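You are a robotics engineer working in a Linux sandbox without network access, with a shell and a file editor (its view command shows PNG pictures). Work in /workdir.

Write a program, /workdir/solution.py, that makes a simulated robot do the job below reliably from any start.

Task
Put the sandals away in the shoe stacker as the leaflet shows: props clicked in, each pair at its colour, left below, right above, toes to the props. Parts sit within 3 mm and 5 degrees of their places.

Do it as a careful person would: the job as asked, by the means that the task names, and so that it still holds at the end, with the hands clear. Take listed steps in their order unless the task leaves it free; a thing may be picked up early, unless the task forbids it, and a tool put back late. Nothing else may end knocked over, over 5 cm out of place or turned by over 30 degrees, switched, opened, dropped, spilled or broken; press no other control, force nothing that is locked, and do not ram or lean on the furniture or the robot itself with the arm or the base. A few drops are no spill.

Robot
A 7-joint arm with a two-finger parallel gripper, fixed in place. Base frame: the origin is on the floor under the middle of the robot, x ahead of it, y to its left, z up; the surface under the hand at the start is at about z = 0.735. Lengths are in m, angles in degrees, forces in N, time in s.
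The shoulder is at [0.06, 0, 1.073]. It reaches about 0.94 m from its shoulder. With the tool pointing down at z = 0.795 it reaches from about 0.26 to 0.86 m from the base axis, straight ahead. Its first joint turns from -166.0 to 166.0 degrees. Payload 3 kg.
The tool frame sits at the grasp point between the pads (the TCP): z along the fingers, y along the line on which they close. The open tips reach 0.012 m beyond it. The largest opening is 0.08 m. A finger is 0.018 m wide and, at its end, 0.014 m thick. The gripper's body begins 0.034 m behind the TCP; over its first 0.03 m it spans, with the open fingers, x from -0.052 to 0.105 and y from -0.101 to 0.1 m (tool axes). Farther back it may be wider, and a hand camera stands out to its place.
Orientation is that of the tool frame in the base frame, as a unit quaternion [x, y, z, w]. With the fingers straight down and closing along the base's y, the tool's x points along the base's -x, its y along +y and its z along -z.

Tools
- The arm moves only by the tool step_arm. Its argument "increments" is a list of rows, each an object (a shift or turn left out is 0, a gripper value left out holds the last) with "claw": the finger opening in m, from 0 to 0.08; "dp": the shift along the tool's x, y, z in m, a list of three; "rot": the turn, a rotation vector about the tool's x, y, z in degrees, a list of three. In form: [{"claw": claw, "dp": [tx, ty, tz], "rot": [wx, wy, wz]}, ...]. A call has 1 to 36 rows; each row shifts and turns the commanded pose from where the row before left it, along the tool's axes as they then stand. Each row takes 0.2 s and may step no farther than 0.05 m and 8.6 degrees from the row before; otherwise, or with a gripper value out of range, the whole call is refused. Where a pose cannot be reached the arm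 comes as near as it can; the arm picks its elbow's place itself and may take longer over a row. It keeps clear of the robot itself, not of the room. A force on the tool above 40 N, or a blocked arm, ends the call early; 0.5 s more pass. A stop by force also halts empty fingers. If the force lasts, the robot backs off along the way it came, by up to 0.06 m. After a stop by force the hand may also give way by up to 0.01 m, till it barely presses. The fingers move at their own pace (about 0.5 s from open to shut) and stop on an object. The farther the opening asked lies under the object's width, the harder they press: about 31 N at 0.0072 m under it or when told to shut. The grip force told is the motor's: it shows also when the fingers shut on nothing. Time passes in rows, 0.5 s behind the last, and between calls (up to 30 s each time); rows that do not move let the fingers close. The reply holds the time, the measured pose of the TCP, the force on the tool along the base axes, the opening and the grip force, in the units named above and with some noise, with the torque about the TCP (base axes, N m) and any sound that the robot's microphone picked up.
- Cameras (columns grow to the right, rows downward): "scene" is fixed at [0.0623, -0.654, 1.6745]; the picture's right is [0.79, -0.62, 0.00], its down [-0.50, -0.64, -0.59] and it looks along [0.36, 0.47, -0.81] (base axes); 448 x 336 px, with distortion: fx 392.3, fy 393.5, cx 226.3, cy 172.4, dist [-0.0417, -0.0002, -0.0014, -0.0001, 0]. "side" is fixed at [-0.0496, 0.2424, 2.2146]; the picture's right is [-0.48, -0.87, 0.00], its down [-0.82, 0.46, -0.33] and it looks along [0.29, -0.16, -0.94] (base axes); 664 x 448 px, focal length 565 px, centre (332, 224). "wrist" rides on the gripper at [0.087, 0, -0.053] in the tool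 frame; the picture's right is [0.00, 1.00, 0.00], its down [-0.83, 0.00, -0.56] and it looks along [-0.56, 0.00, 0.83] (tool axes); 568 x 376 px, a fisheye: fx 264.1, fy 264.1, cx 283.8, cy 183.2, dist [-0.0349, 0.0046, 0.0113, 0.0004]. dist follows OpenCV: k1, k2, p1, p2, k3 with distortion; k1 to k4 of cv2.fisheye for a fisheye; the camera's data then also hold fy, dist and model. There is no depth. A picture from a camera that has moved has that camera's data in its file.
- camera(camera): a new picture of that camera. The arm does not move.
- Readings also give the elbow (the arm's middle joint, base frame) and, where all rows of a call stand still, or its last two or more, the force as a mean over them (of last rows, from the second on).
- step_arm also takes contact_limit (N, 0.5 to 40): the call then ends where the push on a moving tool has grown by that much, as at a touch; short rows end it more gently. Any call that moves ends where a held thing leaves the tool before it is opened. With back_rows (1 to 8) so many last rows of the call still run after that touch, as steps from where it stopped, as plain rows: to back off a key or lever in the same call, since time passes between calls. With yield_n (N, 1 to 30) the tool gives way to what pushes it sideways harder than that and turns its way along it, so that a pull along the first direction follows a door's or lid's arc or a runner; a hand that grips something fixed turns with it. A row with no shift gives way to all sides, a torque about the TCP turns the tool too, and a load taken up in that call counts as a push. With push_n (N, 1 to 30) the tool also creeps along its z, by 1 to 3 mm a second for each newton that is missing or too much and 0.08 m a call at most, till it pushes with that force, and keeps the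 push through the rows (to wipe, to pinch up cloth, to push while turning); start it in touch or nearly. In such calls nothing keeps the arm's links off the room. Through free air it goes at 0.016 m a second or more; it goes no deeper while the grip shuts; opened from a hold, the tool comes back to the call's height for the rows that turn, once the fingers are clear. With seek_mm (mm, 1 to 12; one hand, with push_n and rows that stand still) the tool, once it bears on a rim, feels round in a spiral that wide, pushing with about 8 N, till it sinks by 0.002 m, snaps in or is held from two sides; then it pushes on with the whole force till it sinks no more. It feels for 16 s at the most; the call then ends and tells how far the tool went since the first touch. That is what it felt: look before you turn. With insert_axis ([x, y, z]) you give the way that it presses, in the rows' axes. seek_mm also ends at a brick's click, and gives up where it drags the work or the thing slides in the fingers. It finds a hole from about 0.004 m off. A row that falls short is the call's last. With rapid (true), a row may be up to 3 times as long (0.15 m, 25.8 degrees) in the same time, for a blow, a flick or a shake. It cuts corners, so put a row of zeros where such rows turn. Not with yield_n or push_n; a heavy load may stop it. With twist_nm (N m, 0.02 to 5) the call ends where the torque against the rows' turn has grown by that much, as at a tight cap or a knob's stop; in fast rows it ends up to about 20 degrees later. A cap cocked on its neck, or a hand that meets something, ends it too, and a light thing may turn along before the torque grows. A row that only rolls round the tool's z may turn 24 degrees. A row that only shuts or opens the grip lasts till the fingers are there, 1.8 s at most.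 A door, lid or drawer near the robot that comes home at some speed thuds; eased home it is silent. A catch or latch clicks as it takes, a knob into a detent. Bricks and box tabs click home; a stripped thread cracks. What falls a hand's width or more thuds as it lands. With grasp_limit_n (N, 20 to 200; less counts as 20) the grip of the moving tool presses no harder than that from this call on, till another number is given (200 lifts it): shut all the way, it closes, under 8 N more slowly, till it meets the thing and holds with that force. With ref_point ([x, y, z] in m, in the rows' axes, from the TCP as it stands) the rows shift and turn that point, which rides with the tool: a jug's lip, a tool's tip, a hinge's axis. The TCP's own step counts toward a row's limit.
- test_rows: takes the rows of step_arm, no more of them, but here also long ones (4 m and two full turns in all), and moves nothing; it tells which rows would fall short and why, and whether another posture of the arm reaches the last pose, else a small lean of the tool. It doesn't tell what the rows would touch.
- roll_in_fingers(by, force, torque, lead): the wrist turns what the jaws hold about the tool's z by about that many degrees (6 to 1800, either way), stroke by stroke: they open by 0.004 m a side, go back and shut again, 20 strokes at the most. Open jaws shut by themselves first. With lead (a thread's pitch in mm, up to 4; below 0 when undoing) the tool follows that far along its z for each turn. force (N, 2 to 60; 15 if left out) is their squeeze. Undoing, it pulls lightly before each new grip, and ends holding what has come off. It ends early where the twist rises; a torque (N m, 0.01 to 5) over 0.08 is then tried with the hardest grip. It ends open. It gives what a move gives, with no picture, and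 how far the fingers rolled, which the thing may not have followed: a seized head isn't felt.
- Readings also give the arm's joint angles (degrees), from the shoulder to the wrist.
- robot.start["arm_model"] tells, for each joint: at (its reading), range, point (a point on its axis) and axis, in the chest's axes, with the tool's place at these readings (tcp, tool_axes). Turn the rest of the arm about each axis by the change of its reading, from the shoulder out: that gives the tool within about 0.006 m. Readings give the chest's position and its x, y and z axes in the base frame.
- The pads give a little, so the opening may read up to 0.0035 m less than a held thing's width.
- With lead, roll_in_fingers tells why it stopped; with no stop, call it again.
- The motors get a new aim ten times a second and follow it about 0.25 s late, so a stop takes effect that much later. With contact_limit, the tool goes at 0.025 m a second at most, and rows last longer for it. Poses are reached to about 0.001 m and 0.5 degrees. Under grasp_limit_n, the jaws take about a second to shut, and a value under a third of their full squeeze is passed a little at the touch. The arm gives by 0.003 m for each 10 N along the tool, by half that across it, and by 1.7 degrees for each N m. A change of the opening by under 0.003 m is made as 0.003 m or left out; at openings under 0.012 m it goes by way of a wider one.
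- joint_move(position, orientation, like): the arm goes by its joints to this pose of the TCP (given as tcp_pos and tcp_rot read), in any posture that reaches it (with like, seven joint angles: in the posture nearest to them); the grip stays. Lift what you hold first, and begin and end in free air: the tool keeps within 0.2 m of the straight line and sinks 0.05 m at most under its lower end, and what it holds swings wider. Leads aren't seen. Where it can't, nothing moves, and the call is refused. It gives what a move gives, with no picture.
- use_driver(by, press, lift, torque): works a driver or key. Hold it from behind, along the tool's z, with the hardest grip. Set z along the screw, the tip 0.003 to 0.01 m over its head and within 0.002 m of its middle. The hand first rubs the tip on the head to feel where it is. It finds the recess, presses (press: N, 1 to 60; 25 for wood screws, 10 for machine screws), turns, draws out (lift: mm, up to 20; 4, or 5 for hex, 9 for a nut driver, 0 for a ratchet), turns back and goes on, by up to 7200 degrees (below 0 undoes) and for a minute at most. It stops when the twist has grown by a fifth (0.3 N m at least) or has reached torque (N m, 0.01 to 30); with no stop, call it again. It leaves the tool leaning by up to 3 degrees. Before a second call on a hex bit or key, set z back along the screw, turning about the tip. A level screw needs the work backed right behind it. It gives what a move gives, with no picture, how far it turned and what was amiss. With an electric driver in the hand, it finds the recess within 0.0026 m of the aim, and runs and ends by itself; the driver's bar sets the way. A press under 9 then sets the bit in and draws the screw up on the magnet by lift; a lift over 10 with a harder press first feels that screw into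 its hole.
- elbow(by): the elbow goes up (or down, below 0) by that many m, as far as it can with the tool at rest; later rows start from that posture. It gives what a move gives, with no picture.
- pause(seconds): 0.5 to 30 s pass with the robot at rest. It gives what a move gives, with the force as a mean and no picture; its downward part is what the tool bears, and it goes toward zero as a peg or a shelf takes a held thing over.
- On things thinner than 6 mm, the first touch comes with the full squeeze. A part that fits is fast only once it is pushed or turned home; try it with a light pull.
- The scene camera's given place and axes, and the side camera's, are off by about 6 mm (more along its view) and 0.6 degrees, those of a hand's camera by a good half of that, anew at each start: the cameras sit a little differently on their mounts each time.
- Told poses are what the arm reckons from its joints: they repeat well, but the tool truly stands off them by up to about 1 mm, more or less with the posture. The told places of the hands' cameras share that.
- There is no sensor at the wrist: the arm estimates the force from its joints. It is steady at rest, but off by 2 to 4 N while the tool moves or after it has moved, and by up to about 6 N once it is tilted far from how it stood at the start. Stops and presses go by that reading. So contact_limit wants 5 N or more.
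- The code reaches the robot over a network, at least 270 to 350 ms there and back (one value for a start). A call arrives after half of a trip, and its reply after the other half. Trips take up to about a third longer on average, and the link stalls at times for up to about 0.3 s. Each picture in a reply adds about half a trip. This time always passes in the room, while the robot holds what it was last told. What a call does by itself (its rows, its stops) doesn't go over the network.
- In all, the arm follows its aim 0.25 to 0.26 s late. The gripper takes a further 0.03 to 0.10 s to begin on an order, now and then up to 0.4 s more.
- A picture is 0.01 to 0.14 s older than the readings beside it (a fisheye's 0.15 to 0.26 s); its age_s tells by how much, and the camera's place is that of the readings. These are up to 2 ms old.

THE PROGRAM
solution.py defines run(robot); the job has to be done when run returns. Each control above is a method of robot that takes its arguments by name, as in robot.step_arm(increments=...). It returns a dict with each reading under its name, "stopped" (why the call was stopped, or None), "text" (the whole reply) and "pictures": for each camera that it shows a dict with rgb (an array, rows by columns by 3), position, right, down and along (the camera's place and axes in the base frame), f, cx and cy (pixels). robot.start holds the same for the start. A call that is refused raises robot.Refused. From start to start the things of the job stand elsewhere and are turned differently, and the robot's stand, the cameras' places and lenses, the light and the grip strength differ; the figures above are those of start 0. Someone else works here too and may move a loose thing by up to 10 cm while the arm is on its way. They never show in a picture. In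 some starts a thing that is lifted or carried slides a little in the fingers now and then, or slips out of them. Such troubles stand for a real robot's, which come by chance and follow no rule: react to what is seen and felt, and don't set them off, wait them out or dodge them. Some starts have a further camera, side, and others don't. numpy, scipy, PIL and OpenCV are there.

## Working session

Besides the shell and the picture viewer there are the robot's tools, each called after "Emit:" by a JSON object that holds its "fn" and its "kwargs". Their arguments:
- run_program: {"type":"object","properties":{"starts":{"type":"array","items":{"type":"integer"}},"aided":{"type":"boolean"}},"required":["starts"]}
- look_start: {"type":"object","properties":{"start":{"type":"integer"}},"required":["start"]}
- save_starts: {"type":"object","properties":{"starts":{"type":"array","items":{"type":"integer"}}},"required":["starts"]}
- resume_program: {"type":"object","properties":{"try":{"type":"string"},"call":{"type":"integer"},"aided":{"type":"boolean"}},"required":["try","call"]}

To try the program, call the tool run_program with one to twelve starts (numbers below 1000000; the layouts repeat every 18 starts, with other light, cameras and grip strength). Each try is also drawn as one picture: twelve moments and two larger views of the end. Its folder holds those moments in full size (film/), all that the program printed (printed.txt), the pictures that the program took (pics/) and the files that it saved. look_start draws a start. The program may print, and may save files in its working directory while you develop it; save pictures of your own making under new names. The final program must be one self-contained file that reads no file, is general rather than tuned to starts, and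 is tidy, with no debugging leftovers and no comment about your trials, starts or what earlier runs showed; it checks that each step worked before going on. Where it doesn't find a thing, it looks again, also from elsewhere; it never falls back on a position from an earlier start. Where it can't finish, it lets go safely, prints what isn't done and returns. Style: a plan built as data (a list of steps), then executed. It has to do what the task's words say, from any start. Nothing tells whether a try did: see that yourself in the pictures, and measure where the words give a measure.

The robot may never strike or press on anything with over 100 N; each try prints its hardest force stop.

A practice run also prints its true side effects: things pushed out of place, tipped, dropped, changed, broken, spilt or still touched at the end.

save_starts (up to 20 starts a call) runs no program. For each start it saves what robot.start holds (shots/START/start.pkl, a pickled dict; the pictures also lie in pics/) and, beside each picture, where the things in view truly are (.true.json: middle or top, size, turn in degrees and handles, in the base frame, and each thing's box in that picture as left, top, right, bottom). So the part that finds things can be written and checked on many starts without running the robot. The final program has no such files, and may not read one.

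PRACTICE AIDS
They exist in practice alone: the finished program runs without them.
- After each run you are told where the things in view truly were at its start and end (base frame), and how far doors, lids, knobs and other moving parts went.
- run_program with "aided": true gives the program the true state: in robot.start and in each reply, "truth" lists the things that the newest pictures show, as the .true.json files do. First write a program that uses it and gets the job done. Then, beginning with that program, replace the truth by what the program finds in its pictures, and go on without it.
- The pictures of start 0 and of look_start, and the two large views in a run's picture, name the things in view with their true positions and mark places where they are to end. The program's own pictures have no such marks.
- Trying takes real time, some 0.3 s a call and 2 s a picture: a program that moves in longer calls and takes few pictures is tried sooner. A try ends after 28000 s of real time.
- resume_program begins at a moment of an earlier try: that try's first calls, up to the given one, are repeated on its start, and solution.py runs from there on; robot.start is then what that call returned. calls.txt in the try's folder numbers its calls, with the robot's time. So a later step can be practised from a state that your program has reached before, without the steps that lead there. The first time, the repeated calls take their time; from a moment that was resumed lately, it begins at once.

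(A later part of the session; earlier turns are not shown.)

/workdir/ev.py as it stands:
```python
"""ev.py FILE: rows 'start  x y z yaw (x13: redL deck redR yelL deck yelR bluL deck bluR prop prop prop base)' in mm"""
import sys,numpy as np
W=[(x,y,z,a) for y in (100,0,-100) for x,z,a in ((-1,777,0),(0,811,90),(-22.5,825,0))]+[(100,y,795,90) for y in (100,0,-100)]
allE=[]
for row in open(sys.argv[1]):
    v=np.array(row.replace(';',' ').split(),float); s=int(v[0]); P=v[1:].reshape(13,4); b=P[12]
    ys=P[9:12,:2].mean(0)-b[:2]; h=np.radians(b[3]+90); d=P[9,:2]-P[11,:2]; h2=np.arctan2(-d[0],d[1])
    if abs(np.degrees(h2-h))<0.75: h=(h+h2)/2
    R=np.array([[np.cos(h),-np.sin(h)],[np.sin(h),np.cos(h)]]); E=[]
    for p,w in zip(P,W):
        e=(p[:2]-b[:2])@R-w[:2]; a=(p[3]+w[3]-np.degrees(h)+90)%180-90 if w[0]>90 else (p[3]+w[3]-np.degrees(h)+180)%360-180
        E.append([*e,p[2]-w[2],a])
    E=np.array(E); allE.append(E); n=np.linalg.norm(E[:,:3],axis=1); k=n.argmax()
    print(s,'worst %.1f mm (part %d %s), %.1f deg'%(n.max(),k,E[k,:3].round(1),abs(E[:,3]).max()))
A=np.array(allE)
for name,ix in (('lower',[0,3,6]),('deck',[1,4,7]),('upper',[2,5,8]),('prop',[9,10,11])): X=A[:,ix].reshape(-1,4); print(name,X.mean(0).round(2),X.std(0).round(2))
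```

Emit:
{"fn": "run_program", "kwargs": {"starts": [284,285,286,287,288,289,290,291,292,293,294,295], "aided": false}}

```text
start 284: the program ran to its end; ended at 692 s after 363 calls; force stops 0; side effects: none; picture: runs/036_start284/film.png
truly, at the start (base frame, m): red beach sandal middle [0.692, 0.316, 0.763], turned 139.0 degrees; stacker deck middle [0.24, 0.675, 0.753], turned -45.0 degrees; red beach sandal middle [0.104, 0.741, 0.763], turned -42.0 degrees; yellow beach sandal middle [0.054, 0.635, 0.763], turned 137.0 degrees; stacker deck middle [0.237, 0.424, 0.753], turned -135.0 degrees; yellow beach sandal middle [0.529, 0.153, 0.763], turned 133.0 degrees; blue beach sandal middle [0.256, 0.812, 0.763], turned -136.0 degrees; stacker deck middle [0.545, 0.37, 0.753], turned -45.0 degrees; blue beach sandal middle [0.61, 0.234, 0.763], turned 136.0 degrees; deck prop middle [0.115, 0.545, 0.78], turned 45.0 degrees; deck prop middle [0.361, 0.3, 0.78], turned 45.0 degrees; deck prop middle [0.414, 0.247, 0.78], turned 45.0 degrees; grey work board middle [0.357, 0.487, 0.739], turned -45.0 degrees; stacker base middle [0.392, 0.523, 0.763], turned -45.0 degrees
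truly, at the end (base frame, m): red beach sandal middle [0.322, 0.591, 0.777], turned 45.0 degrees; stacker deck middle [0.324, 0.592, 0.811], turned -45.0 degrees; red beach sandal middle [0.308, 0.576, 0.825], turned 44.0 degrees; yellow beach sandal middle [0.393, 0.52, 0.777], turned 44.0 degrees; stacker deck middle [0.394, 0.521, 0.811], turned -46.0 degrees; yellow beach sandal middle [0.377, 0.505, 0.825], turned 45.0 degrees; blue beach sandal middle [0.464, 0.449, 0.777], turned 45.0 degrees; stacker deck middle [0.464, 0.45, 0.811], turned -46.0 degrees; blue beach sandal middle [0.447, 0.434, 0.825], turned 46.0 degrees; deck prop middle [0.395, 0.662, 0.795], turned -45.0 degrees; deck prop middle [0.465, 0.591, 0.795], turned -45.0 degrees; deck prop middle [0.535, 0.52, 0.795], turned 134.0 degrees; stacker base middle [0.394, 0.521, 0.763], turned -45.0 degrees; grey work board middle [0.357, 0.487, 0.739], turned -45.0 degrees
Looking again: the left blue sandal is not where it was

start 285: the program ran to its end; ended at 594 s after 307 calls; force stops 0; side effects: none; picture: runs/036_start285/film.png
truly, at the start (base frame, m): red beach sandal middle [0.712, -0.266, 0.763], turned 94.0 degrees; stacker deck middle [0.647, 0.308, 0.753], turned -90.0 degrees; red beach sandal middle [0.603, 0.438, 0.763], turned 122.0 degrees; yellow beach sandal middle [0.482, 0.45, 0.763], turned -92.0 degrees; stacker deck middle [0.467, 0.132, 0.753], turned 180.0 degrees; yellow beach sandal middle [0.482, -0.266, 0.763], turned 88.0 degrees; blue beach sandal middle [0.808, 0.436, 0.76], turned -45.0 degrees; stacker deck middle [0.647, -0.124, 0.753], turned -90.0 degrees; blue beach sandal middle [0.561, -0.339, 0.763], turned -92.0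 degrees; deck prop middle [0.467, 0.304, 0.78], turned 0.0 degrees; deck prop middle [0.467, -0.043, 0.78], turned 0.0 degrees; deck prop middle [0.467, -0.118, 0.78], turned 0.0 degrees; grey work board middle [0.597, 0.092, 0.739], turned -90.0 degrees; stacker base middle [0.647, 0.092, 0.763], turned -90.0 degrees
truly, at the end (base frame, m): red beach sandal middle [0.645, 0.191, 0.777], turned -1.0 degrees; stacker deck middle [0.648, 0.191, 0.811], turned -90.0 degrees; red beach sandal middle [0.624, 0.191, 0.825], turned -1.0 degrees; yellow beach sandal middle [0.646, 0.092, 0.777], turned 0.0 degrees; stacker deck middle [0.648, 0.092, 0.811], turned -90.0 degrees; yellow beach sandal middle [0.625, 0.092, 0.825], turned 0.0 degrees; blue beach sandal middle [0.646, -0.008, 0.777], turned 0.0 degrees; stacker deck middle [0.648, -0.007, 0.811], turned -90.0 degrees; blue beach sandal middle [0.625, -0.007, 0.825], turned 0.0 degrees; deck prop middle [0.748, 0.192, 0.795], turned -90.0 degrees; deck prop middle [0.747, 0.092, 0.795], turned -90.0 degrees; deck prop middle [0.747, -0.008, 0.795], turned -91.0 degrees; stacker base middle [0.647, 0.092, 0.763], turned -90.0 degrees; grey work board middle [0.597, 0.092, 0.739], turned -90.0 degrees

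start 286: the program ran to its end; ended at 542 s after 295 calls; force stops 0; side effects: none; picture: runs/036_start286/film.png
truly, at the start (base frame, m): red beach sandal middle [0.793, 0.084, 0.763], turned 92.0 degrees; stacker deck middle [0.275, 0.499, 0.753], turned -45.0 degrees; red beach sandal middle [0.163, 0.589, 0.763], turned 147.0 degrees; yellow beach sandal middle [0.024, 0.557, 0.763], turned -40.0 degrees; stacker deck middle [0.272, 0.247, 0.753], turned -135.0 degrees; yellow beach sandal middle [0.564, -0.024, 0.763], turned 133.0 degrees; blue beach sandal middle [0.268, 0.675, 0.763], turned -77.0 degrees; stacker deck middle [0.581, 0.193, 0.753], turned -45.0 degrees; blue beach sandal middle [0.645, 0.057, 0.763], turned 136.0 degrees; deck prop middle [0.151, 0.368, 0.78], turned 45.0 degrees; deck prop middle [0.396, 0.123, 0.78], turned 45.0 degrees; deck prop middle [0.449, 0.07, 0.78], turned 45.0 degrees; grey work board middle [0.392, 0.31, 0.739], turned -45.0 degrees; stacker base middle [0.428, 0.346, 0.763], turned -45.0 degrees
truly, at the end (base frame, m): red beach sandal middle [0.357, 0.415, 0.777], turned 43.0 degrees; stacker deck middle [0.358, 0.416, 0.811], turned -45.0 degrees; red beach sandal middle [0.341, 0.4, 0.825], turned 45.0 degrees; yellow beach sandal middle [0.427, 0.344, 0.777], turned 44.0 degrees; stacker deck middle [0.429, 0.347, 0.811], turned -45.0 degrees; yellow beach sandal middle [0.411, 0.33, 0.825], turned 46.0 degrees; blue beach sandal middle [0.498, 0.276, 0.777], turned 46.0 degrees; stacker deck middle [0.498, 0.276, 0.811], turned -45.0 degrees; blue beach sandal middle [0.484, 0.259, 0.825], turned 45.0 degrees; deck prop middle [0.428, 0.487, 0.795], turned -45.0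 degrees; deck prop middle [0.499, 0.417, 0.795], turned -45.0 degrees; deck prop middle [0.57, 0.346, 0.795], turned -45.0 degrees; stacker base middle [0.428, 0.346, 0.763], turned -45.0 degrees; grey work board middle [0.393, 0.31, 0.739], turned -45.0 degrees

start 287: the program ran to its end; ended at 829 s after 416 calls; force stops 0; side effects: none; picture: runs/036_start287/film.png
truly, at the start (base frame, m): red beach sandal middle [0.78, 0.165, 0.763], turned 123.0 degrees; stacker deck middle [0.275, 0.569, 0.753], turned -45.0 degrees; red beach sandal middle [0.151, 0.647, 0.763], turned -96.0 degrees; yellow beach sandal middle [0.012, 0.57, 0.763], turned -23.0 degrees; stacker deck middle [0.272, 0.317, 0.753], turned -135.0 degrees; yellow beach sandal middle [0.564, 0.024, 0.763], turned 168.0 degrees; blue beach sandal middle [0.299, 0.773, 0.76], turned -168.0 degrees; stacker deck middle [0.581, 0.264, 0.753], turned -45.0 degrees; blue beach sandal middle [0.645, 0.128, 0.763], turned 136.0 degrees; deck prop middle [0.151, 0.439, 0.78], turned 45.0 degrees; deck prop middle [0.396, 0.194, 0.78], turned 45.0 degrees; deck prop middle [0.449, 0.141, 0.78], turned 45.0 degrees
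truly, at the end (base frame, m): red beach sandal middle [0.356, 0.488, 0.777], turned 44.0 degrees; stacker deck middle [0.357, 0.489, 0.811], turned -44.0 degrees; red beach sandal middle [0.341, 0.472, 0.825], turned 46.0 degrees; yellow beach sandal middle [0.428, 0.419, 0.777], turned 45.0 degrees; stacker deck middle [0.428, 0.419, 0.811], turned -44.0 degrees; yellow beach sandal middle [0.412, 0.402, 0.825], turned 46.0 degrees; blue beach sandal middle [0.498, 0.347, 0.777], turned 46.0 degrees; stacker deck middle [0.499, 0.348, 0.811], turned -45.0 degrees; blue beach sandal middle [0.484, 0.333, 0.825], turned 45.0 degrees; deck prop middle [0.427, 0.56, 0.795], turned -45.0 degrees; deck prop middle [0.498, 0.49, 0.795], turned -45.0 degrees; deck prop middle [0.569, 0.42, 0.795], turned -45.0 degrees; stacker base middle [0.428, 0.419, 0.763], turned -45.0 degrees; grey work board middle [0.393, 0.381, 0.739], turned -45.0 degrees
Looking again: it slipped out of the fingers
Looking again: it slipped out of the fingers

start 288: the program ran to its end; ended at 609 s after 321 calls; force stops 0; side effects: none; picture: runs/036_start288/film.png
truly, at the start (base frame, m): red beach sandal middle [0.586, -0.439, 0.763], turned -51.0 degrees; stacker deck middle [0.497, 0.208, 0.753], turned -90.0 degrees; red beach sandal middle [0.489, 0.331, 0.763], turned -87.0 degrees; yellow beach sandal middle [0.334, 0.402, 0.763], turned -98.0 degrees; stacker deck middle [0.317, 0.032, 0.753], turned -180.0 degrees; yellow beach sandal middle [0.32, -0.418, 0.763], turned 118.0 degrees; blue beach sandal middle [0.628, 0.304, 0.763], turned -178.0 degrees; stacker deck middle [0.497, -0.224, 0.753], turned -90.0 degrees; blue beach sandal middle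 [0.447, -0.366, 0.763], turned 91.0 degrees; deck prop middle [0.317, 0.204, 0.78], turned 0.0 degrees; deck prop middle [0.317, -0.143, 0.78], turned 0.0 degrees; deck prop middle [0.317, -0.218, 0.78], turned 0.0 degrees; stacker base middle [0.497, -0.008, 0.763], turned -90.0 degrees; grey work board middle [0.447, -0.008, 0.739], turned -90.0 degrees
truly, at the end (base frame, m): red beach sandal middle [0.496, 0.091, 0.777], turned -1.0 degrees; stacker deck middle [0.497, 0.091, 0.811], turned -90.0 degrees; red beach sandal middle [0.475, 0.092, 0.825], turned 1.0 degrees; yellow beach sandal middle [0.495, -0.007, 0.777], turned 1.0 degrees; stacker deck middle [0.497, -0.008, 0.811], turned -90.0 degrees; yellow beach sandal middle [0.475, -0.008, 0.825], turned 0.0 degrees; blue beach sandal middle [0.495, -0.109, 0.777], turned -1.0 degrees; stacker deck middle [0.497, -0.108, 0.811], turned -90.0 degrees; blue beach sandal middle [0.475, -0.108, 0.825], turned 0.0 degrees; deck prop middle [0.597, 0.092, 0.795], turned -90.0 degrees; deck prop middle [0.597, -0.008, 0.795], turned 89.0 degrees; deck prop middle [0.597, -0.108, 0.795], turned 90.0 degrees; stacker base middle [0.497, -0.008, 0.763], turned -90.0 degrees; grey work board middle [0.447, -0.008, 0.739], turned -90.0 degrees

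start 289: the program ran to its end; ended at 540 s after 310 calls; force stops 0; side effects: none; picture: runs/036_start289/film.png
truly, at the start (base frame, m): red beach sandal middle [0.715, 0.174, 0.763], turned -51.0 degrees; stacker deck middle [0.204, 0.569, 0.753], turned -45.0 degrees; red beach sandal middle [0.025, 0.684, 0.763], turned 120.0 degrees; yellow beach sandal middle [-0.013, 0.553, 0.763], turned -47.0 degrees; stacker deck middle [0.202, 0.317, 0.753], turned -135.0 degrees; yellow beach sandal middle [0.493, 0.046, 0.763], turned 133.0 degrees; blue beach sandal middle [0.22, 0.709, 0.763], turned -126.0 degrees; stacker deck middle [0.51, 0.264, 0.753], turned -45.0 degrees; blue beach sandal middle [0.575, 0.128, 0.763], turned 136.0 degrees; deck prop middle [0.08, 0.439, 0.78], turned 45.0 degrees; deck prop middle [0.325, 0.194, 0.78], turned 45.0 degrees; deck prop middle [0.378, 0.141, 0.78], turned 45.0 degrees; grey work board middle [0.322, 0.381, 0.739], turned -45.0 degrees; stacker base middle [0.357, 0.416, 0.763], turned -45.0 degrees
truly, at the end (base frame, m): red beach sandal middle [0.286, 0.487, 0.777], turned 45.0 degrees; stacker deck middle [0.287, 0.488, 0.811], turned -45.0 degrees; red beach sandal middle [0.271, 0.471, 0.825], turned 45.0 degrees; yellow beach sandal middle [0.357, 0.416, 0.777], turned 45.0 degrees; stacker deck middle [0.357, 0.417, 0.811], turned -45.0 degrees; yellow beach sandal middle [0.341, 0.4, 0.825], turned 45.0 degrees; blue beach sandal middle [0.427, 0.344, 0.777], turned 45.0 degrees; stacker deck middle [0.428, 0.346, 0.811], turned -45.0 degrees; blue beach sandal middle [0.412, 0.33, 0.825], turned 45.0 degrees; deck prop middle [0.357, 0.558, 0.795], turned -45.0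 degrees; deck prop middle [0.428, 0.487, 0.795], turned 135.0 degrees; deck prop middle [0.499, 0.417, 0.795], turned 135.0 degrees; stacker base middle [0.357, 0.417, 0.763], turned -45.0 degrees; grey work board middle [0.322, 0.381, 0.739], turned -45.0 degrees

start 290: the program ran to its end; ended at 930 s after 457 calls; force stops 0; side effects: none; picture: runs/036_start290/film.png
truly, at the start (base frame, m): red beach sandal middle [0.594, -0.42, 0.763], turned -84.0 degrees; stacker deck middle [0.497, 0.208, 0.753], turned -90.0 degrees; red beach sandal middle [0.447, 0.425, 0.763], turned 117.0 degrees; yellow beach sandal middle [0.29, 0.342, 0.763], turned -78.0 degrees; stacker deck middle [0.317, 0.032, 0.753], turned 180.0 degrees; yellow beach sandal middle [0.323, -0.385, 0.763], turned 65.0 degrees; blue beach sandal middle [0.562, 0.35, 0.763], turned -88.0 degrees; stacker deck middle [0.497, -0.224, 0.753], turned -90.0 degrees; blue beach sandal middle [0.447, -0.366, 0.763], turned 91.0 degrees; deck prop middle [0.317, 0.204, 0.78], turned 0.0 degrees; deck prop middle [0.317, -0.143, 0.78], turned 0.0 degrees; deck prop middle [0.317, -0.218, 0.78], turned 0.0 degrees; stacker base middle [0.497, -0.008, 0.763], turned -90.0 degrees; stacker leaflet middle [0.74, 0.02, 0.868], turned -92.0 degrees; grey work board middle [0.447, -0.008, 0.739], turned -90.0 degrees
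truly, at the end (base frame, m): red beach sandal middle [0.496, 0.092, 0.777], turned 1.0 degrees; stacker deck middle [0.497, 0.093, 0.811], turned -90.0 degrees; red beach sandal middle [0.475, 0.092, 0.825], turned 0.0 degrees; yellow beach sandal middle [0.496, -0.007, 0.777], turned 1.0 degrees; stacker deck middle [0.498, -0.009, 0.811], turned -90.0 degrees; yellow beach sandal middle [0.474, -0.009, 0.825], turned 2.0 degrees; blue beach sandal middle [0.496, -0.107, 0.777], turned 1.0 degrees; stacker deck middle [0.497, -0.108, 0.811], turned -90.0 degrees; blue beach sandal middle [0.475, -0.108, 0.825], turned 0.0 degrees; deck prop middle [0.597, 0.092, 0.795], turned -90.0 degrees; deck prop middle [0.597, -0.008, 0.795], turned 90.0 degrees; deck prop middle [0.598, -0.108, 0.795], turned 90.0 degrees; stacker base middle [0.497, -0.008, 0.763], turned -90.0 degrees; grey work board middle [0.447, -0.008, 0.739], turned -90.0 degrees
Looking again: it slipped out of the fingers
Looking again: it slipped out of the fingers

start 291: the program ran to its end; ended at 619 s after 324 calls; force stops 0; side effects: none; picture: runs/036_start291/film.png
truly, at the start (base frame, m): red beach sandal middle [0.714, 0.282, 0.763], turned -166.0 degrees; stacker deck middle [0.24, 0.605, 0.753], turned -45.0 degrees; red beach sandal middle [0.078, 0.688, 0.763], turned 131.0 degrees; yellow beach sandal middle [0.011, 0.563, 0.763], turned -74.0 degrees; stacker deck middle [0.237, 0.353, 0.753], turned -135.0 degrees; yellow beach sandal middle [0.535, 0.088, 0.763], turned 129.0 degrees; blue beach sandal middle [0.185, 0.751, 0.763], turned -43.0 degrees; stacker deck middle [0.545, 0.299, 0.753], turned -45.0 degrees; blue beach sandal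 middle [0.61, 0.163, 0.763], turned 136.0 degrees; deck prop middle [0.115, 0.474, 0.78], turned 45.0 degrees; deck prop middle [0.361, 0.229, 0.78], turned 45.0 degrees; deck prop middle [0.414, 0.176, 0.78], turned 45.0 degrees
truly, at the end (base frame, m): red beach sandal middle [0.324, 0.522, 0.777], turned 45.0 degrees; stacker deck middle [0.325, 0.523, 0.811], turned -46.0 degrees; red beach sandal middle [0.309, 0.506, 0.825], turned 45.0 degrees; yellow beach sandal middle [0.395, 0.452, 0.777], turned 45.0 degrees; stacker deck middle [0.396, 0.452, 0.811], turned -46.0 degrees; yellow beach sandal middle [0.378, 0.436, 0.825], turned 46.0 degrees; blue beach sandal middle [0.464, 0.378, 0.777], turned 44.0 degrees; stacker deck middle [0.465, 0.379, 0.811], turned -46.0 degrees; blue beach sandal middle [0.45, 0.365, 0.826], turned 44.0 degrees; deck prop middle [0.397, 0.593, 0.795], turned -46.0 degrees; deck prop middle [0.467, 0.521, 0.795], turned 134.0 degrees; deck prop middle [0.537, 0.45, 0.795], turned 134.0 degrees; stacker base middle [0.395, 0.451, 0.763], turned -46.0 degrees; grey work board middle [0.357, 0.417, 0.739], turned -45.0 degrees

start 292: the program ran to its end; ended at 600 s after 320 calls; force stops 0; side effects: none; picture: runs/036_start292/film.png
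truly, at the start (base frame, m): red beach sandal middle [0.732, 0.302, 0.763], turned -136.0 degrees; stacker deck middle [0.275, 0.64, 0.753], turned -45.0 degrees; red beach sandal middle [0.139, 0.705, 0.763], turned -42.0 degrees; yellow beach sandal middle [-0.013, 0.672, 0.763], turned -1.0 degrees; stacker deck middle [0.272, 0.388, 0.753], turned -135.0 degrees; yellow beach sandal middle [0.608, 0.078, 0.763], turned 158.0 degrees; blue beach sandal middle [0.22, 0.786, 0.763], turned -43.0 degrees; stacker deck middle [0.581, 0.334, 0.753], turned -45.0 degrees; blue beach sandal middle [0.645, 0.199, 0.763], turned 136.0 degrees; deck prop middle [0.151, 0.51, 0.78], turned 45.0 degrees; deck prop middle [0.396, 0.264, 0.78], turned 45.0 degrees; deck prop middle [0.449, 0.211, 0.78], turned 45.0 degrees; grey work board middle [0.392, 0.452, 0.739], turned -45.0 degrees; stacker base middle [0.428, 0.487, 0.763], turned -45.0 degrees
truly, at the end (base frame, m): red beach sandal middle [0.356, 0.558, 0.777], turned 44.0 degrees; stacker deck middle [0.358, 0.558, 0.811], turned -45.0 degrees; red beach sandal middle [0.342, 0.541, 0.825], turned 45.0 degrees; yellow beach sandal middle [0.429, 0.487, 0.777], turned 44.0 degrees; stacker deck middle [0.427, 0.488, 0.811], turned -45.0 degrees; yellow beach sandal middle [0.413, 0.472, 0.825], turned 45.0 degrees; blue beach sandal middle [0.498, 0.417, 0.777], turned 45.0 degrees; stacker deck middle [0.498, 0.418, 0.811], turned -45.0 degrees; blue beach sandal middle [0.483, 0.403, 0.825], turned 45.0 degrees; deck prop middle [0.428, 0.629, 0.795], turned -44.0 degrees; deck prop middle [0.499, 0.559, 0.795], turned -45.0 degrees; deck prop middle [0.57, 0.488, 0.795], turned 135.0 degrees; stacker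 base middle [0.428, 0.488, 0.763], turned -45.0 degrees; grey work board middle [0.393, 0.452, 0.739], turned -45.0 degrees

start 293: the program ran to its end; ended at 852 s after 445 calls; force stops 0; side effects: none; picture: runs/036_start293/film.png
truly, at the start (base frame, m): red beach sandal middle [0.62, -0.324, 0.763], turned -99.0 degrees; stacker deck middle [0.547, 0.258, 0.753], turned -90.0 degrees; red beach sandal middle [0.486, 0.37, 0.763], turned 32.0 degrees; yellow beach sandal middle [0.34, 0.462, 0.763], turned 96.0 degrees; stacker deck middle [0.366, 0.098, 0.753], turned 5.0 degrees; yellow beach sandal middle [0.398, -0.35, 0.763], turned 82.0 degrees; blue beach sandal middle [0.627, 0.381, 0.763], turned 90.0 degrees; stacker deck middle [0.547, -0.174, 0.753], turned -90.0 degrees; blue beach sandal middle [0.497, -0.316, 0.763], turned 91.0 degrees; deck prop middle [0.367, 0.254, 0.78], turned 0.0 degrees; deck prop middle [0.367, -0.093, 0.78], turned 0.0 degrees; deck prop middle [0.367, -0.168, 0.78], turned 0.0 degrees; grey work board middle [0.497, 0.042, 0.739], turned -90.0 degrees; stacker base middle [0.547, 0.042, 0.763], turned -90.0 degrees
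truly, at the end (base frame, m): red beach sandal middle [0.547, 0.14, 0.777], turned -1.0 degrees; stacker deck middle [0.548, 0.141, 0.811], turned -90.0 degrees; red beach sandal middle [0.524, 0.141, 0.825], turned 0.0 degrees; yellow beach sandal middle [0.546, 0.04, 0.777], turned -1.0 degrees; stacker deck middle [0.548, 0.041, 0.811], turned -90.0 degrees; yellow beach sandal middle [0.524, 0.04, 0.825], turned 0.0 degrees; blue beach sandal middle [0.546, -0.059, 0.777], turned 0.0 degrees; stacker deck middle [0.546, -0.059, 0.811], turned -90.0 degrees; blue beach sandal middle [0.524, -0.059, 0.825], turned 0.0 degrees; deck prop middle [0.648, 0.14, 0.795], turned -90.0 degrees; deck prop middle [0.647, 0.04, 0.795], turned 90.0 degrees; deck prop middle [0.647, -0.06, 0.795], turned -90.0 degrees; stacker base middle [0.547, 0.041, 0.763], turned -90.0 degrees; grey work board middle [0.497, 0.042, 0.739], turned -90.0 degrees
Looking again: it slipped out of the fingers
Looking again: the right yellow sandal does not go into its place

start 294: the program ran to its end; ended at 758 s after 391 calls; force stops 0; side effects: none; picture: runs/036_start294/film.png
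truly, at the start (base frame, m): red beach sandal middle [0.612, -0.342, 0.763], turned 57.0 degrees; stacker deck middle [0.547, 0.308, 0.753], turned -90.0 degrees; red beach sandal middle [0.515, 0.503, 0.763], turned -88.0 degrees; yellow beach sandal middle [0.369, 0.432, 0.763], turned 85.0 degrees; stacker deck middle [0.367, 0.132, 0.753], turned 180.0 degrees; yellow beach sandal middle [0.364, -0.303, 0.763], turned -144.0 degrees; blue beach sandal middle [0.612, 0.45, 0.763], turned -88.0 degrees; stacker deck middle [0.547, -0.124, 0.753], turned -90.0 degrees; blue beach sandal middle [0.497, -0.266, 0.763], turned 91.0 degrees; deck prop middle [0.367, 0.304, 0.78], turned 0.0 degrees; deck prop middle [0.367, -0.043, 0.78], turned 0.0 degrees; deck prop middle [0.367, -0.118, 0.78], turned 0.0 degrees
truly, at the end (base frame, m): red beach sandal middle [0.547, 0.189, 0.777], turned 0.0 degrees; stacker deck middle [0.548, 0.19, 0.811], turned -91.0 degrees; red beach sandal middle [0.525, 0.189, 0.825], turned -1.0 degrees; yellow beach sandal middle [0.545, 0.089, 0.777], turned -1.0 degrees; stacker deck middle [0.547, 0.09, 0.811], turned -90.0 degrees; yellow beach sandal middle [0.526, 0.09, 0.825], turned -1.0 degrees; blue beach sandal middle [0.545, -0.01, 0.777], turned 1.0 degrees; stacker deck middle [0.546, -0.01, 0.811], turned -91.0 degrees; blue beach sandal middle [0.524, -0.011, 0.825], turned 0.0 degrees; deck prop middle [0.648, 0.189, 0.795], turned -91.0 degrees; deck prop middle [0.648, 0.089, 0.795], turned -90.0 degrees; deck prop middle [0.647, -0.011, 0.795], turned 89.0 degrees; stacker base middle [0.548, 0.089, 0.763], turned -90.0 degrees; grey work board middle [0.497, 0.092, 0.739], turned -90.0 degrees
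Looking again: it slipped out of the fingers
Looking again: it slipped out of the fingers

start 295: the program ran to its end; ended at 519 s after 297 calls; force stops 0; side effects: none; picture: runs/036_start295/film.png
truly, at the start (base frame, m): red beach sandal middle [0.612, -0.266, 0.763], turned 94.0 degrees; stacker deck middle [0.547, 0.308, 0.753], turned -90.0 degrees; red beach sandal middle [0.503, 0.527, 0.763], turned 101.0 degrees; yellow beach sandal middle [0.39, 0.533, 0.763], turned 81.0 degrees; stacker deck middle [0.371, 0.158, 0.753], turned -7.0 degrees; yellow beach sandal middle [0.382, -0.266, 0.763], turned 88.0 degrees; blue beach sandal middle [0.612, 0.45, 0.763], turned -88.0 degrees; stacker deck middle [0.547, -0.124, 0.753], turned -90.0 degrees; blue beach sandal middle [0.497, -0.266, 0.763], turned 91.0 degrees; deck prop middle [0.367, 0.304, 0.78], turned 0.0 degrees; deck prop middle [0.367, -0.043, 0.78], turned 0.0 degrees; deck prop middle [0.367, -0.118, 0.78], turned 0.0 degrees
truly, at the end (base frame, m): red beach sandal middle [0.545, 0.19, 0.777], turned -1.0 degrees; stacker deck middle [0.547, 0.19, 0.811], turned -91.0 degrees; red beach sandal middle [0.524, 0.19, 0.825], turned 0.0 degrees; yellow beach sandal middle [0.545, 0.089, 0.777], turned -1.0 degrees; stacker deck middle [0.547, 0.09, 0.811], turned -90.0 degrees; yellow beach sandal middle [0.524, 0.09, 0.825], turned 0.0 degrees; blue beach sandal middle [0.545, -0.01, 0.777], turned 0.0 degrees; stacker deck middle [0.546, -0.01, 0.811], turned -90.0 degrees; blue beach sandal middle [0.525, -0.01, 0.826], turned -1.0 degrees; deck prop middle [0.647, 0.189, 0.794], turned -90.0 degrees; deck prop middle [0.647, 0.089, 0.795],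 turned -90.0 degrees; deck prop middle [0.646, -0.011, 0.795], turned 89.0 degrees; stacker base middle [0.547, 0.09, 0.763], turned -90.0 degrees; grey work board middle [0.497, 0.092, 0.739], turned -90.0 degrees
```

```bash
cd /workdir && cat > r036.txt <<'E'
284 322 591 777 45; 324 592 811 -45; 308 576 825 44; 393 520 777 44; 394 521 811 -46; 377 505 825 45; 464 449 777 45; 464 450 811 -46; 447 434 825 46; 395 662 795 -45; 465 591 795 -45; 535 520 795 134; 394 521 763 -45
285 645 191 777 -1; 648 191 811 -90; 624 191 825 -1; 646 92 777 0; 648 92 811 -90; 625 92 825 0; 646 -8 777 0; 648 -7 811 -90; 625 -7 825 0; 748 192 795 -90; 747 92 795 -90; 747 -8 795 -91; 647 92 763 -90
286 357 415 777 43; 358 416 811 -45; 341 400 825 45; 427 344 777 44; 429 347 811 -45; 411 330 825 46; 498 276 777 46; 498 276 811 -45; 484 259 825 45; 428 487 795 -45; 499 417 795 -45; 570 346 795 -45; 428 346 763 -45
287 356 488 777 44; 357 489 811 -44; 341 472 825 46; 428 419 777 45; 428 419 811 -44; 412 402 825 46; 498 347 777 46; 499 348 811 -45; 484 333 825 45; 427 560 795 -45; 498 490 795 -45; 569 420 795 -45; 428 419 763 -45
288 496 91 777 -1; 497 91 811 -90; 475 92 825 1; 495 -7 777 1; 497 -8 811 -90; 475 -8 825 0; 495 -109 777 -1; 497 -108 811 -90; 475 -108 825 0; 597 92 795 -90; 597 -8 795 89; 597 -108 795 90; 497 -8 763 -90
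289 286 487 777 45; 287 488 811 -45; 271 471 825 45; 357 416 777 45; 357 417 811 -45; 341 400 825 45; 427 344 777 45; 428 346 811 -45; 412 330 825 45; 357 558 795 -45; 428 487 795 135; 499 417 795 135; 357 417 763 -45
290 496 92 777 1; 497 93 811 -90; 475 92 825 0; 496 -7 777 1; 498 -9 811 -90; 474 -9 825 2; 496 -107 777 1; 497 -108 811 -90; 475 -108 825 0; 597 92 795 -90; 597 -8 795 90; 598 -108 795 90; 497 -8 763 -90
291 324 522 777 45; 325 523 811 -46; 309 506 825 45; 395 452 777 45; 396 452 811 -46; 378 436 825 46; 464 378 777 44; 465 379 811 -46; 450 365 826 44; 397 593 795 -46; 467 521 795 134; 537 450 795 134; 395 451 763 -46
292 356 558 777 44; 358 558 811 -45; 342 541 825 45; 429 487 777 44; 427 488 811 -45; 413 472 825 45; 498 417 777 45; 498 418 811 -45; 483 403 825 45; 428 629 795 -44; 499 559 795 -45; 570 488 795 135; 428 488 763 -45
293 547 140 777 -1; 548 141 811 -90; 524 141 825 0; 546 40 777 -1; 548 41 811 -90; 524 40 825 0; 546 -59 777 0; 546 -59 811 -90; 524 -59 825 0; 648 140 795 -90; 647 40 795 90; 647 -60 795 -90; 547 41 763 -90
294 547 189 777 0; 548 190 811 -91; 525 189 825 -1; 545 89 777 -1; 547 90 811 -90; 526 90 825 -1; 545 -10 777 1; 546 -10 811 -91; 524 -11 825 0; 648 189 795 -91; 648 89 795 -90; 647 -11 795 89; 548 89 763 -90
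295 545 190 777 -1; 547 190 811 -91; 524 190 825 0; 545 89 777 -1; 547 90 811 -90; 524 90 825 0; 545 -10 777 0; 546 -10 811 -90; 525 -10 826 -1; 647 189 794 -90; 647 89 795 -90; 646 -11 795 89; 547 90 763 -90
E
python3 ev.py r036.txt; cat runs/032_start*/printed.txt runs/036_start*/printed.txt | sort | uniq -c; grep -l slipped runs/032_start*/printed.txt runs/036_start*/printed.txt | wc -l; md5sum solution.py runs/036_start295/solution.py
```

```text
284 worst 1.5 mm (part 8 [-1.2  0.9  0. ]), 1.2 deg
285 worst 1.6 mm (part 0 [-1.2 -1.   0. ]), 0.9 deg
286 worst 1.4 mm (part 4 [ 1.4 -0.   0. ]), 2.1 deg
287 worst 1.5 mm (part 2 [-1.2 -0.9  0. ]), 1.2 deg
288 worst 1.4 mm (part 3 [-1.  1.  0.]), 1.0 deg
289 worst 1.7 mm (part 6 [-1.3 -1.1  0. ]), 0.1 deg
290 worst 1.4 mm (part 4 [ 1. -1.  0.]), 1.9 deg
291 worst 2.2 mm (part 8 [2. 0. 1.]), 1.8 deg
292 worst 1.8 mm (part 2 [-0.7 -1.7  0. ]), 1.1 deg
293 worst 1.3 mm (part 0 [ 0.8 -1.   0. ]), 0.9 deg
294 worst 2.0 mm (part 7 [-1.8  1.   0. ]), 1.1 deg
295 worst 1.4 mm (part 3 [-1. -1.  0.]), 0.9 deg
lower [-0.28 -0.16  0.   -0.17] [0.8  0.69 0.   0.8 ]
deck [ 0.09  0.04  0.   -0.09] [0.68 0.61 0.   0.37]
upper [-0.11 -0.16  0.06  0.13] [0.76 0.67 0.23 0.65]
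prop [ 0.06 -0.21 -0.03 -0.14] [0.42 0.42 0.16 0.38]
      9 Looking again: it slipped out of the fingers
      1 Looking again: the fingers met something at the deck
      1 Looking again: the left blue sandal is not where it was
      1 Looking again: the left red sandal is not where it was
      1 Looking again: the right yellow sandal does not go into its place
6
9c102422a7e3c6d41644d486396fe3dd  solution.py
9c102422a7e3c6d41644d486396fe3dd  runs/036_start295/solution.py
```

View /workdir/runs/036_start293/film.png

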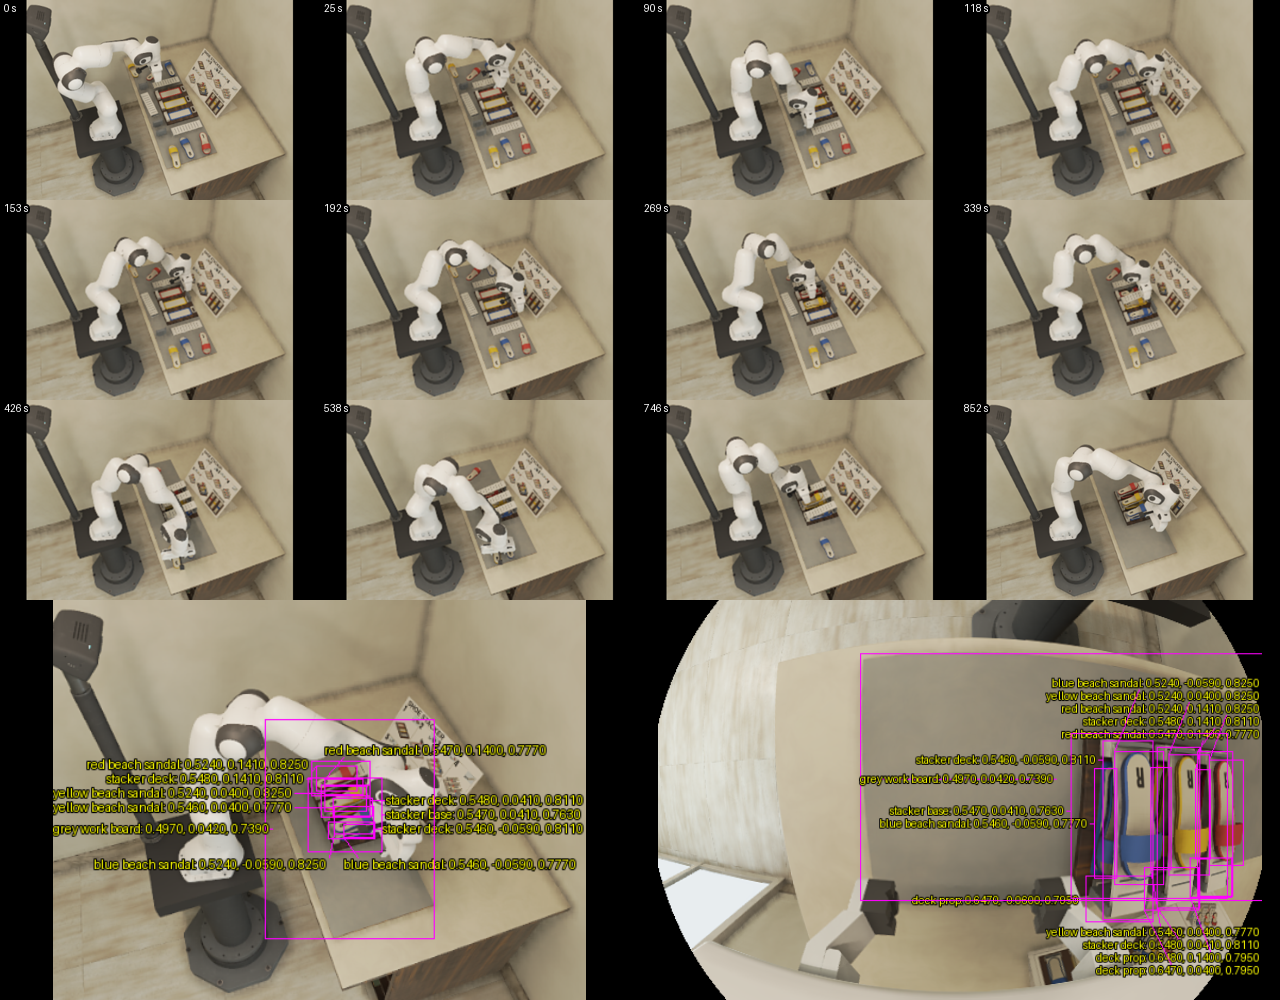

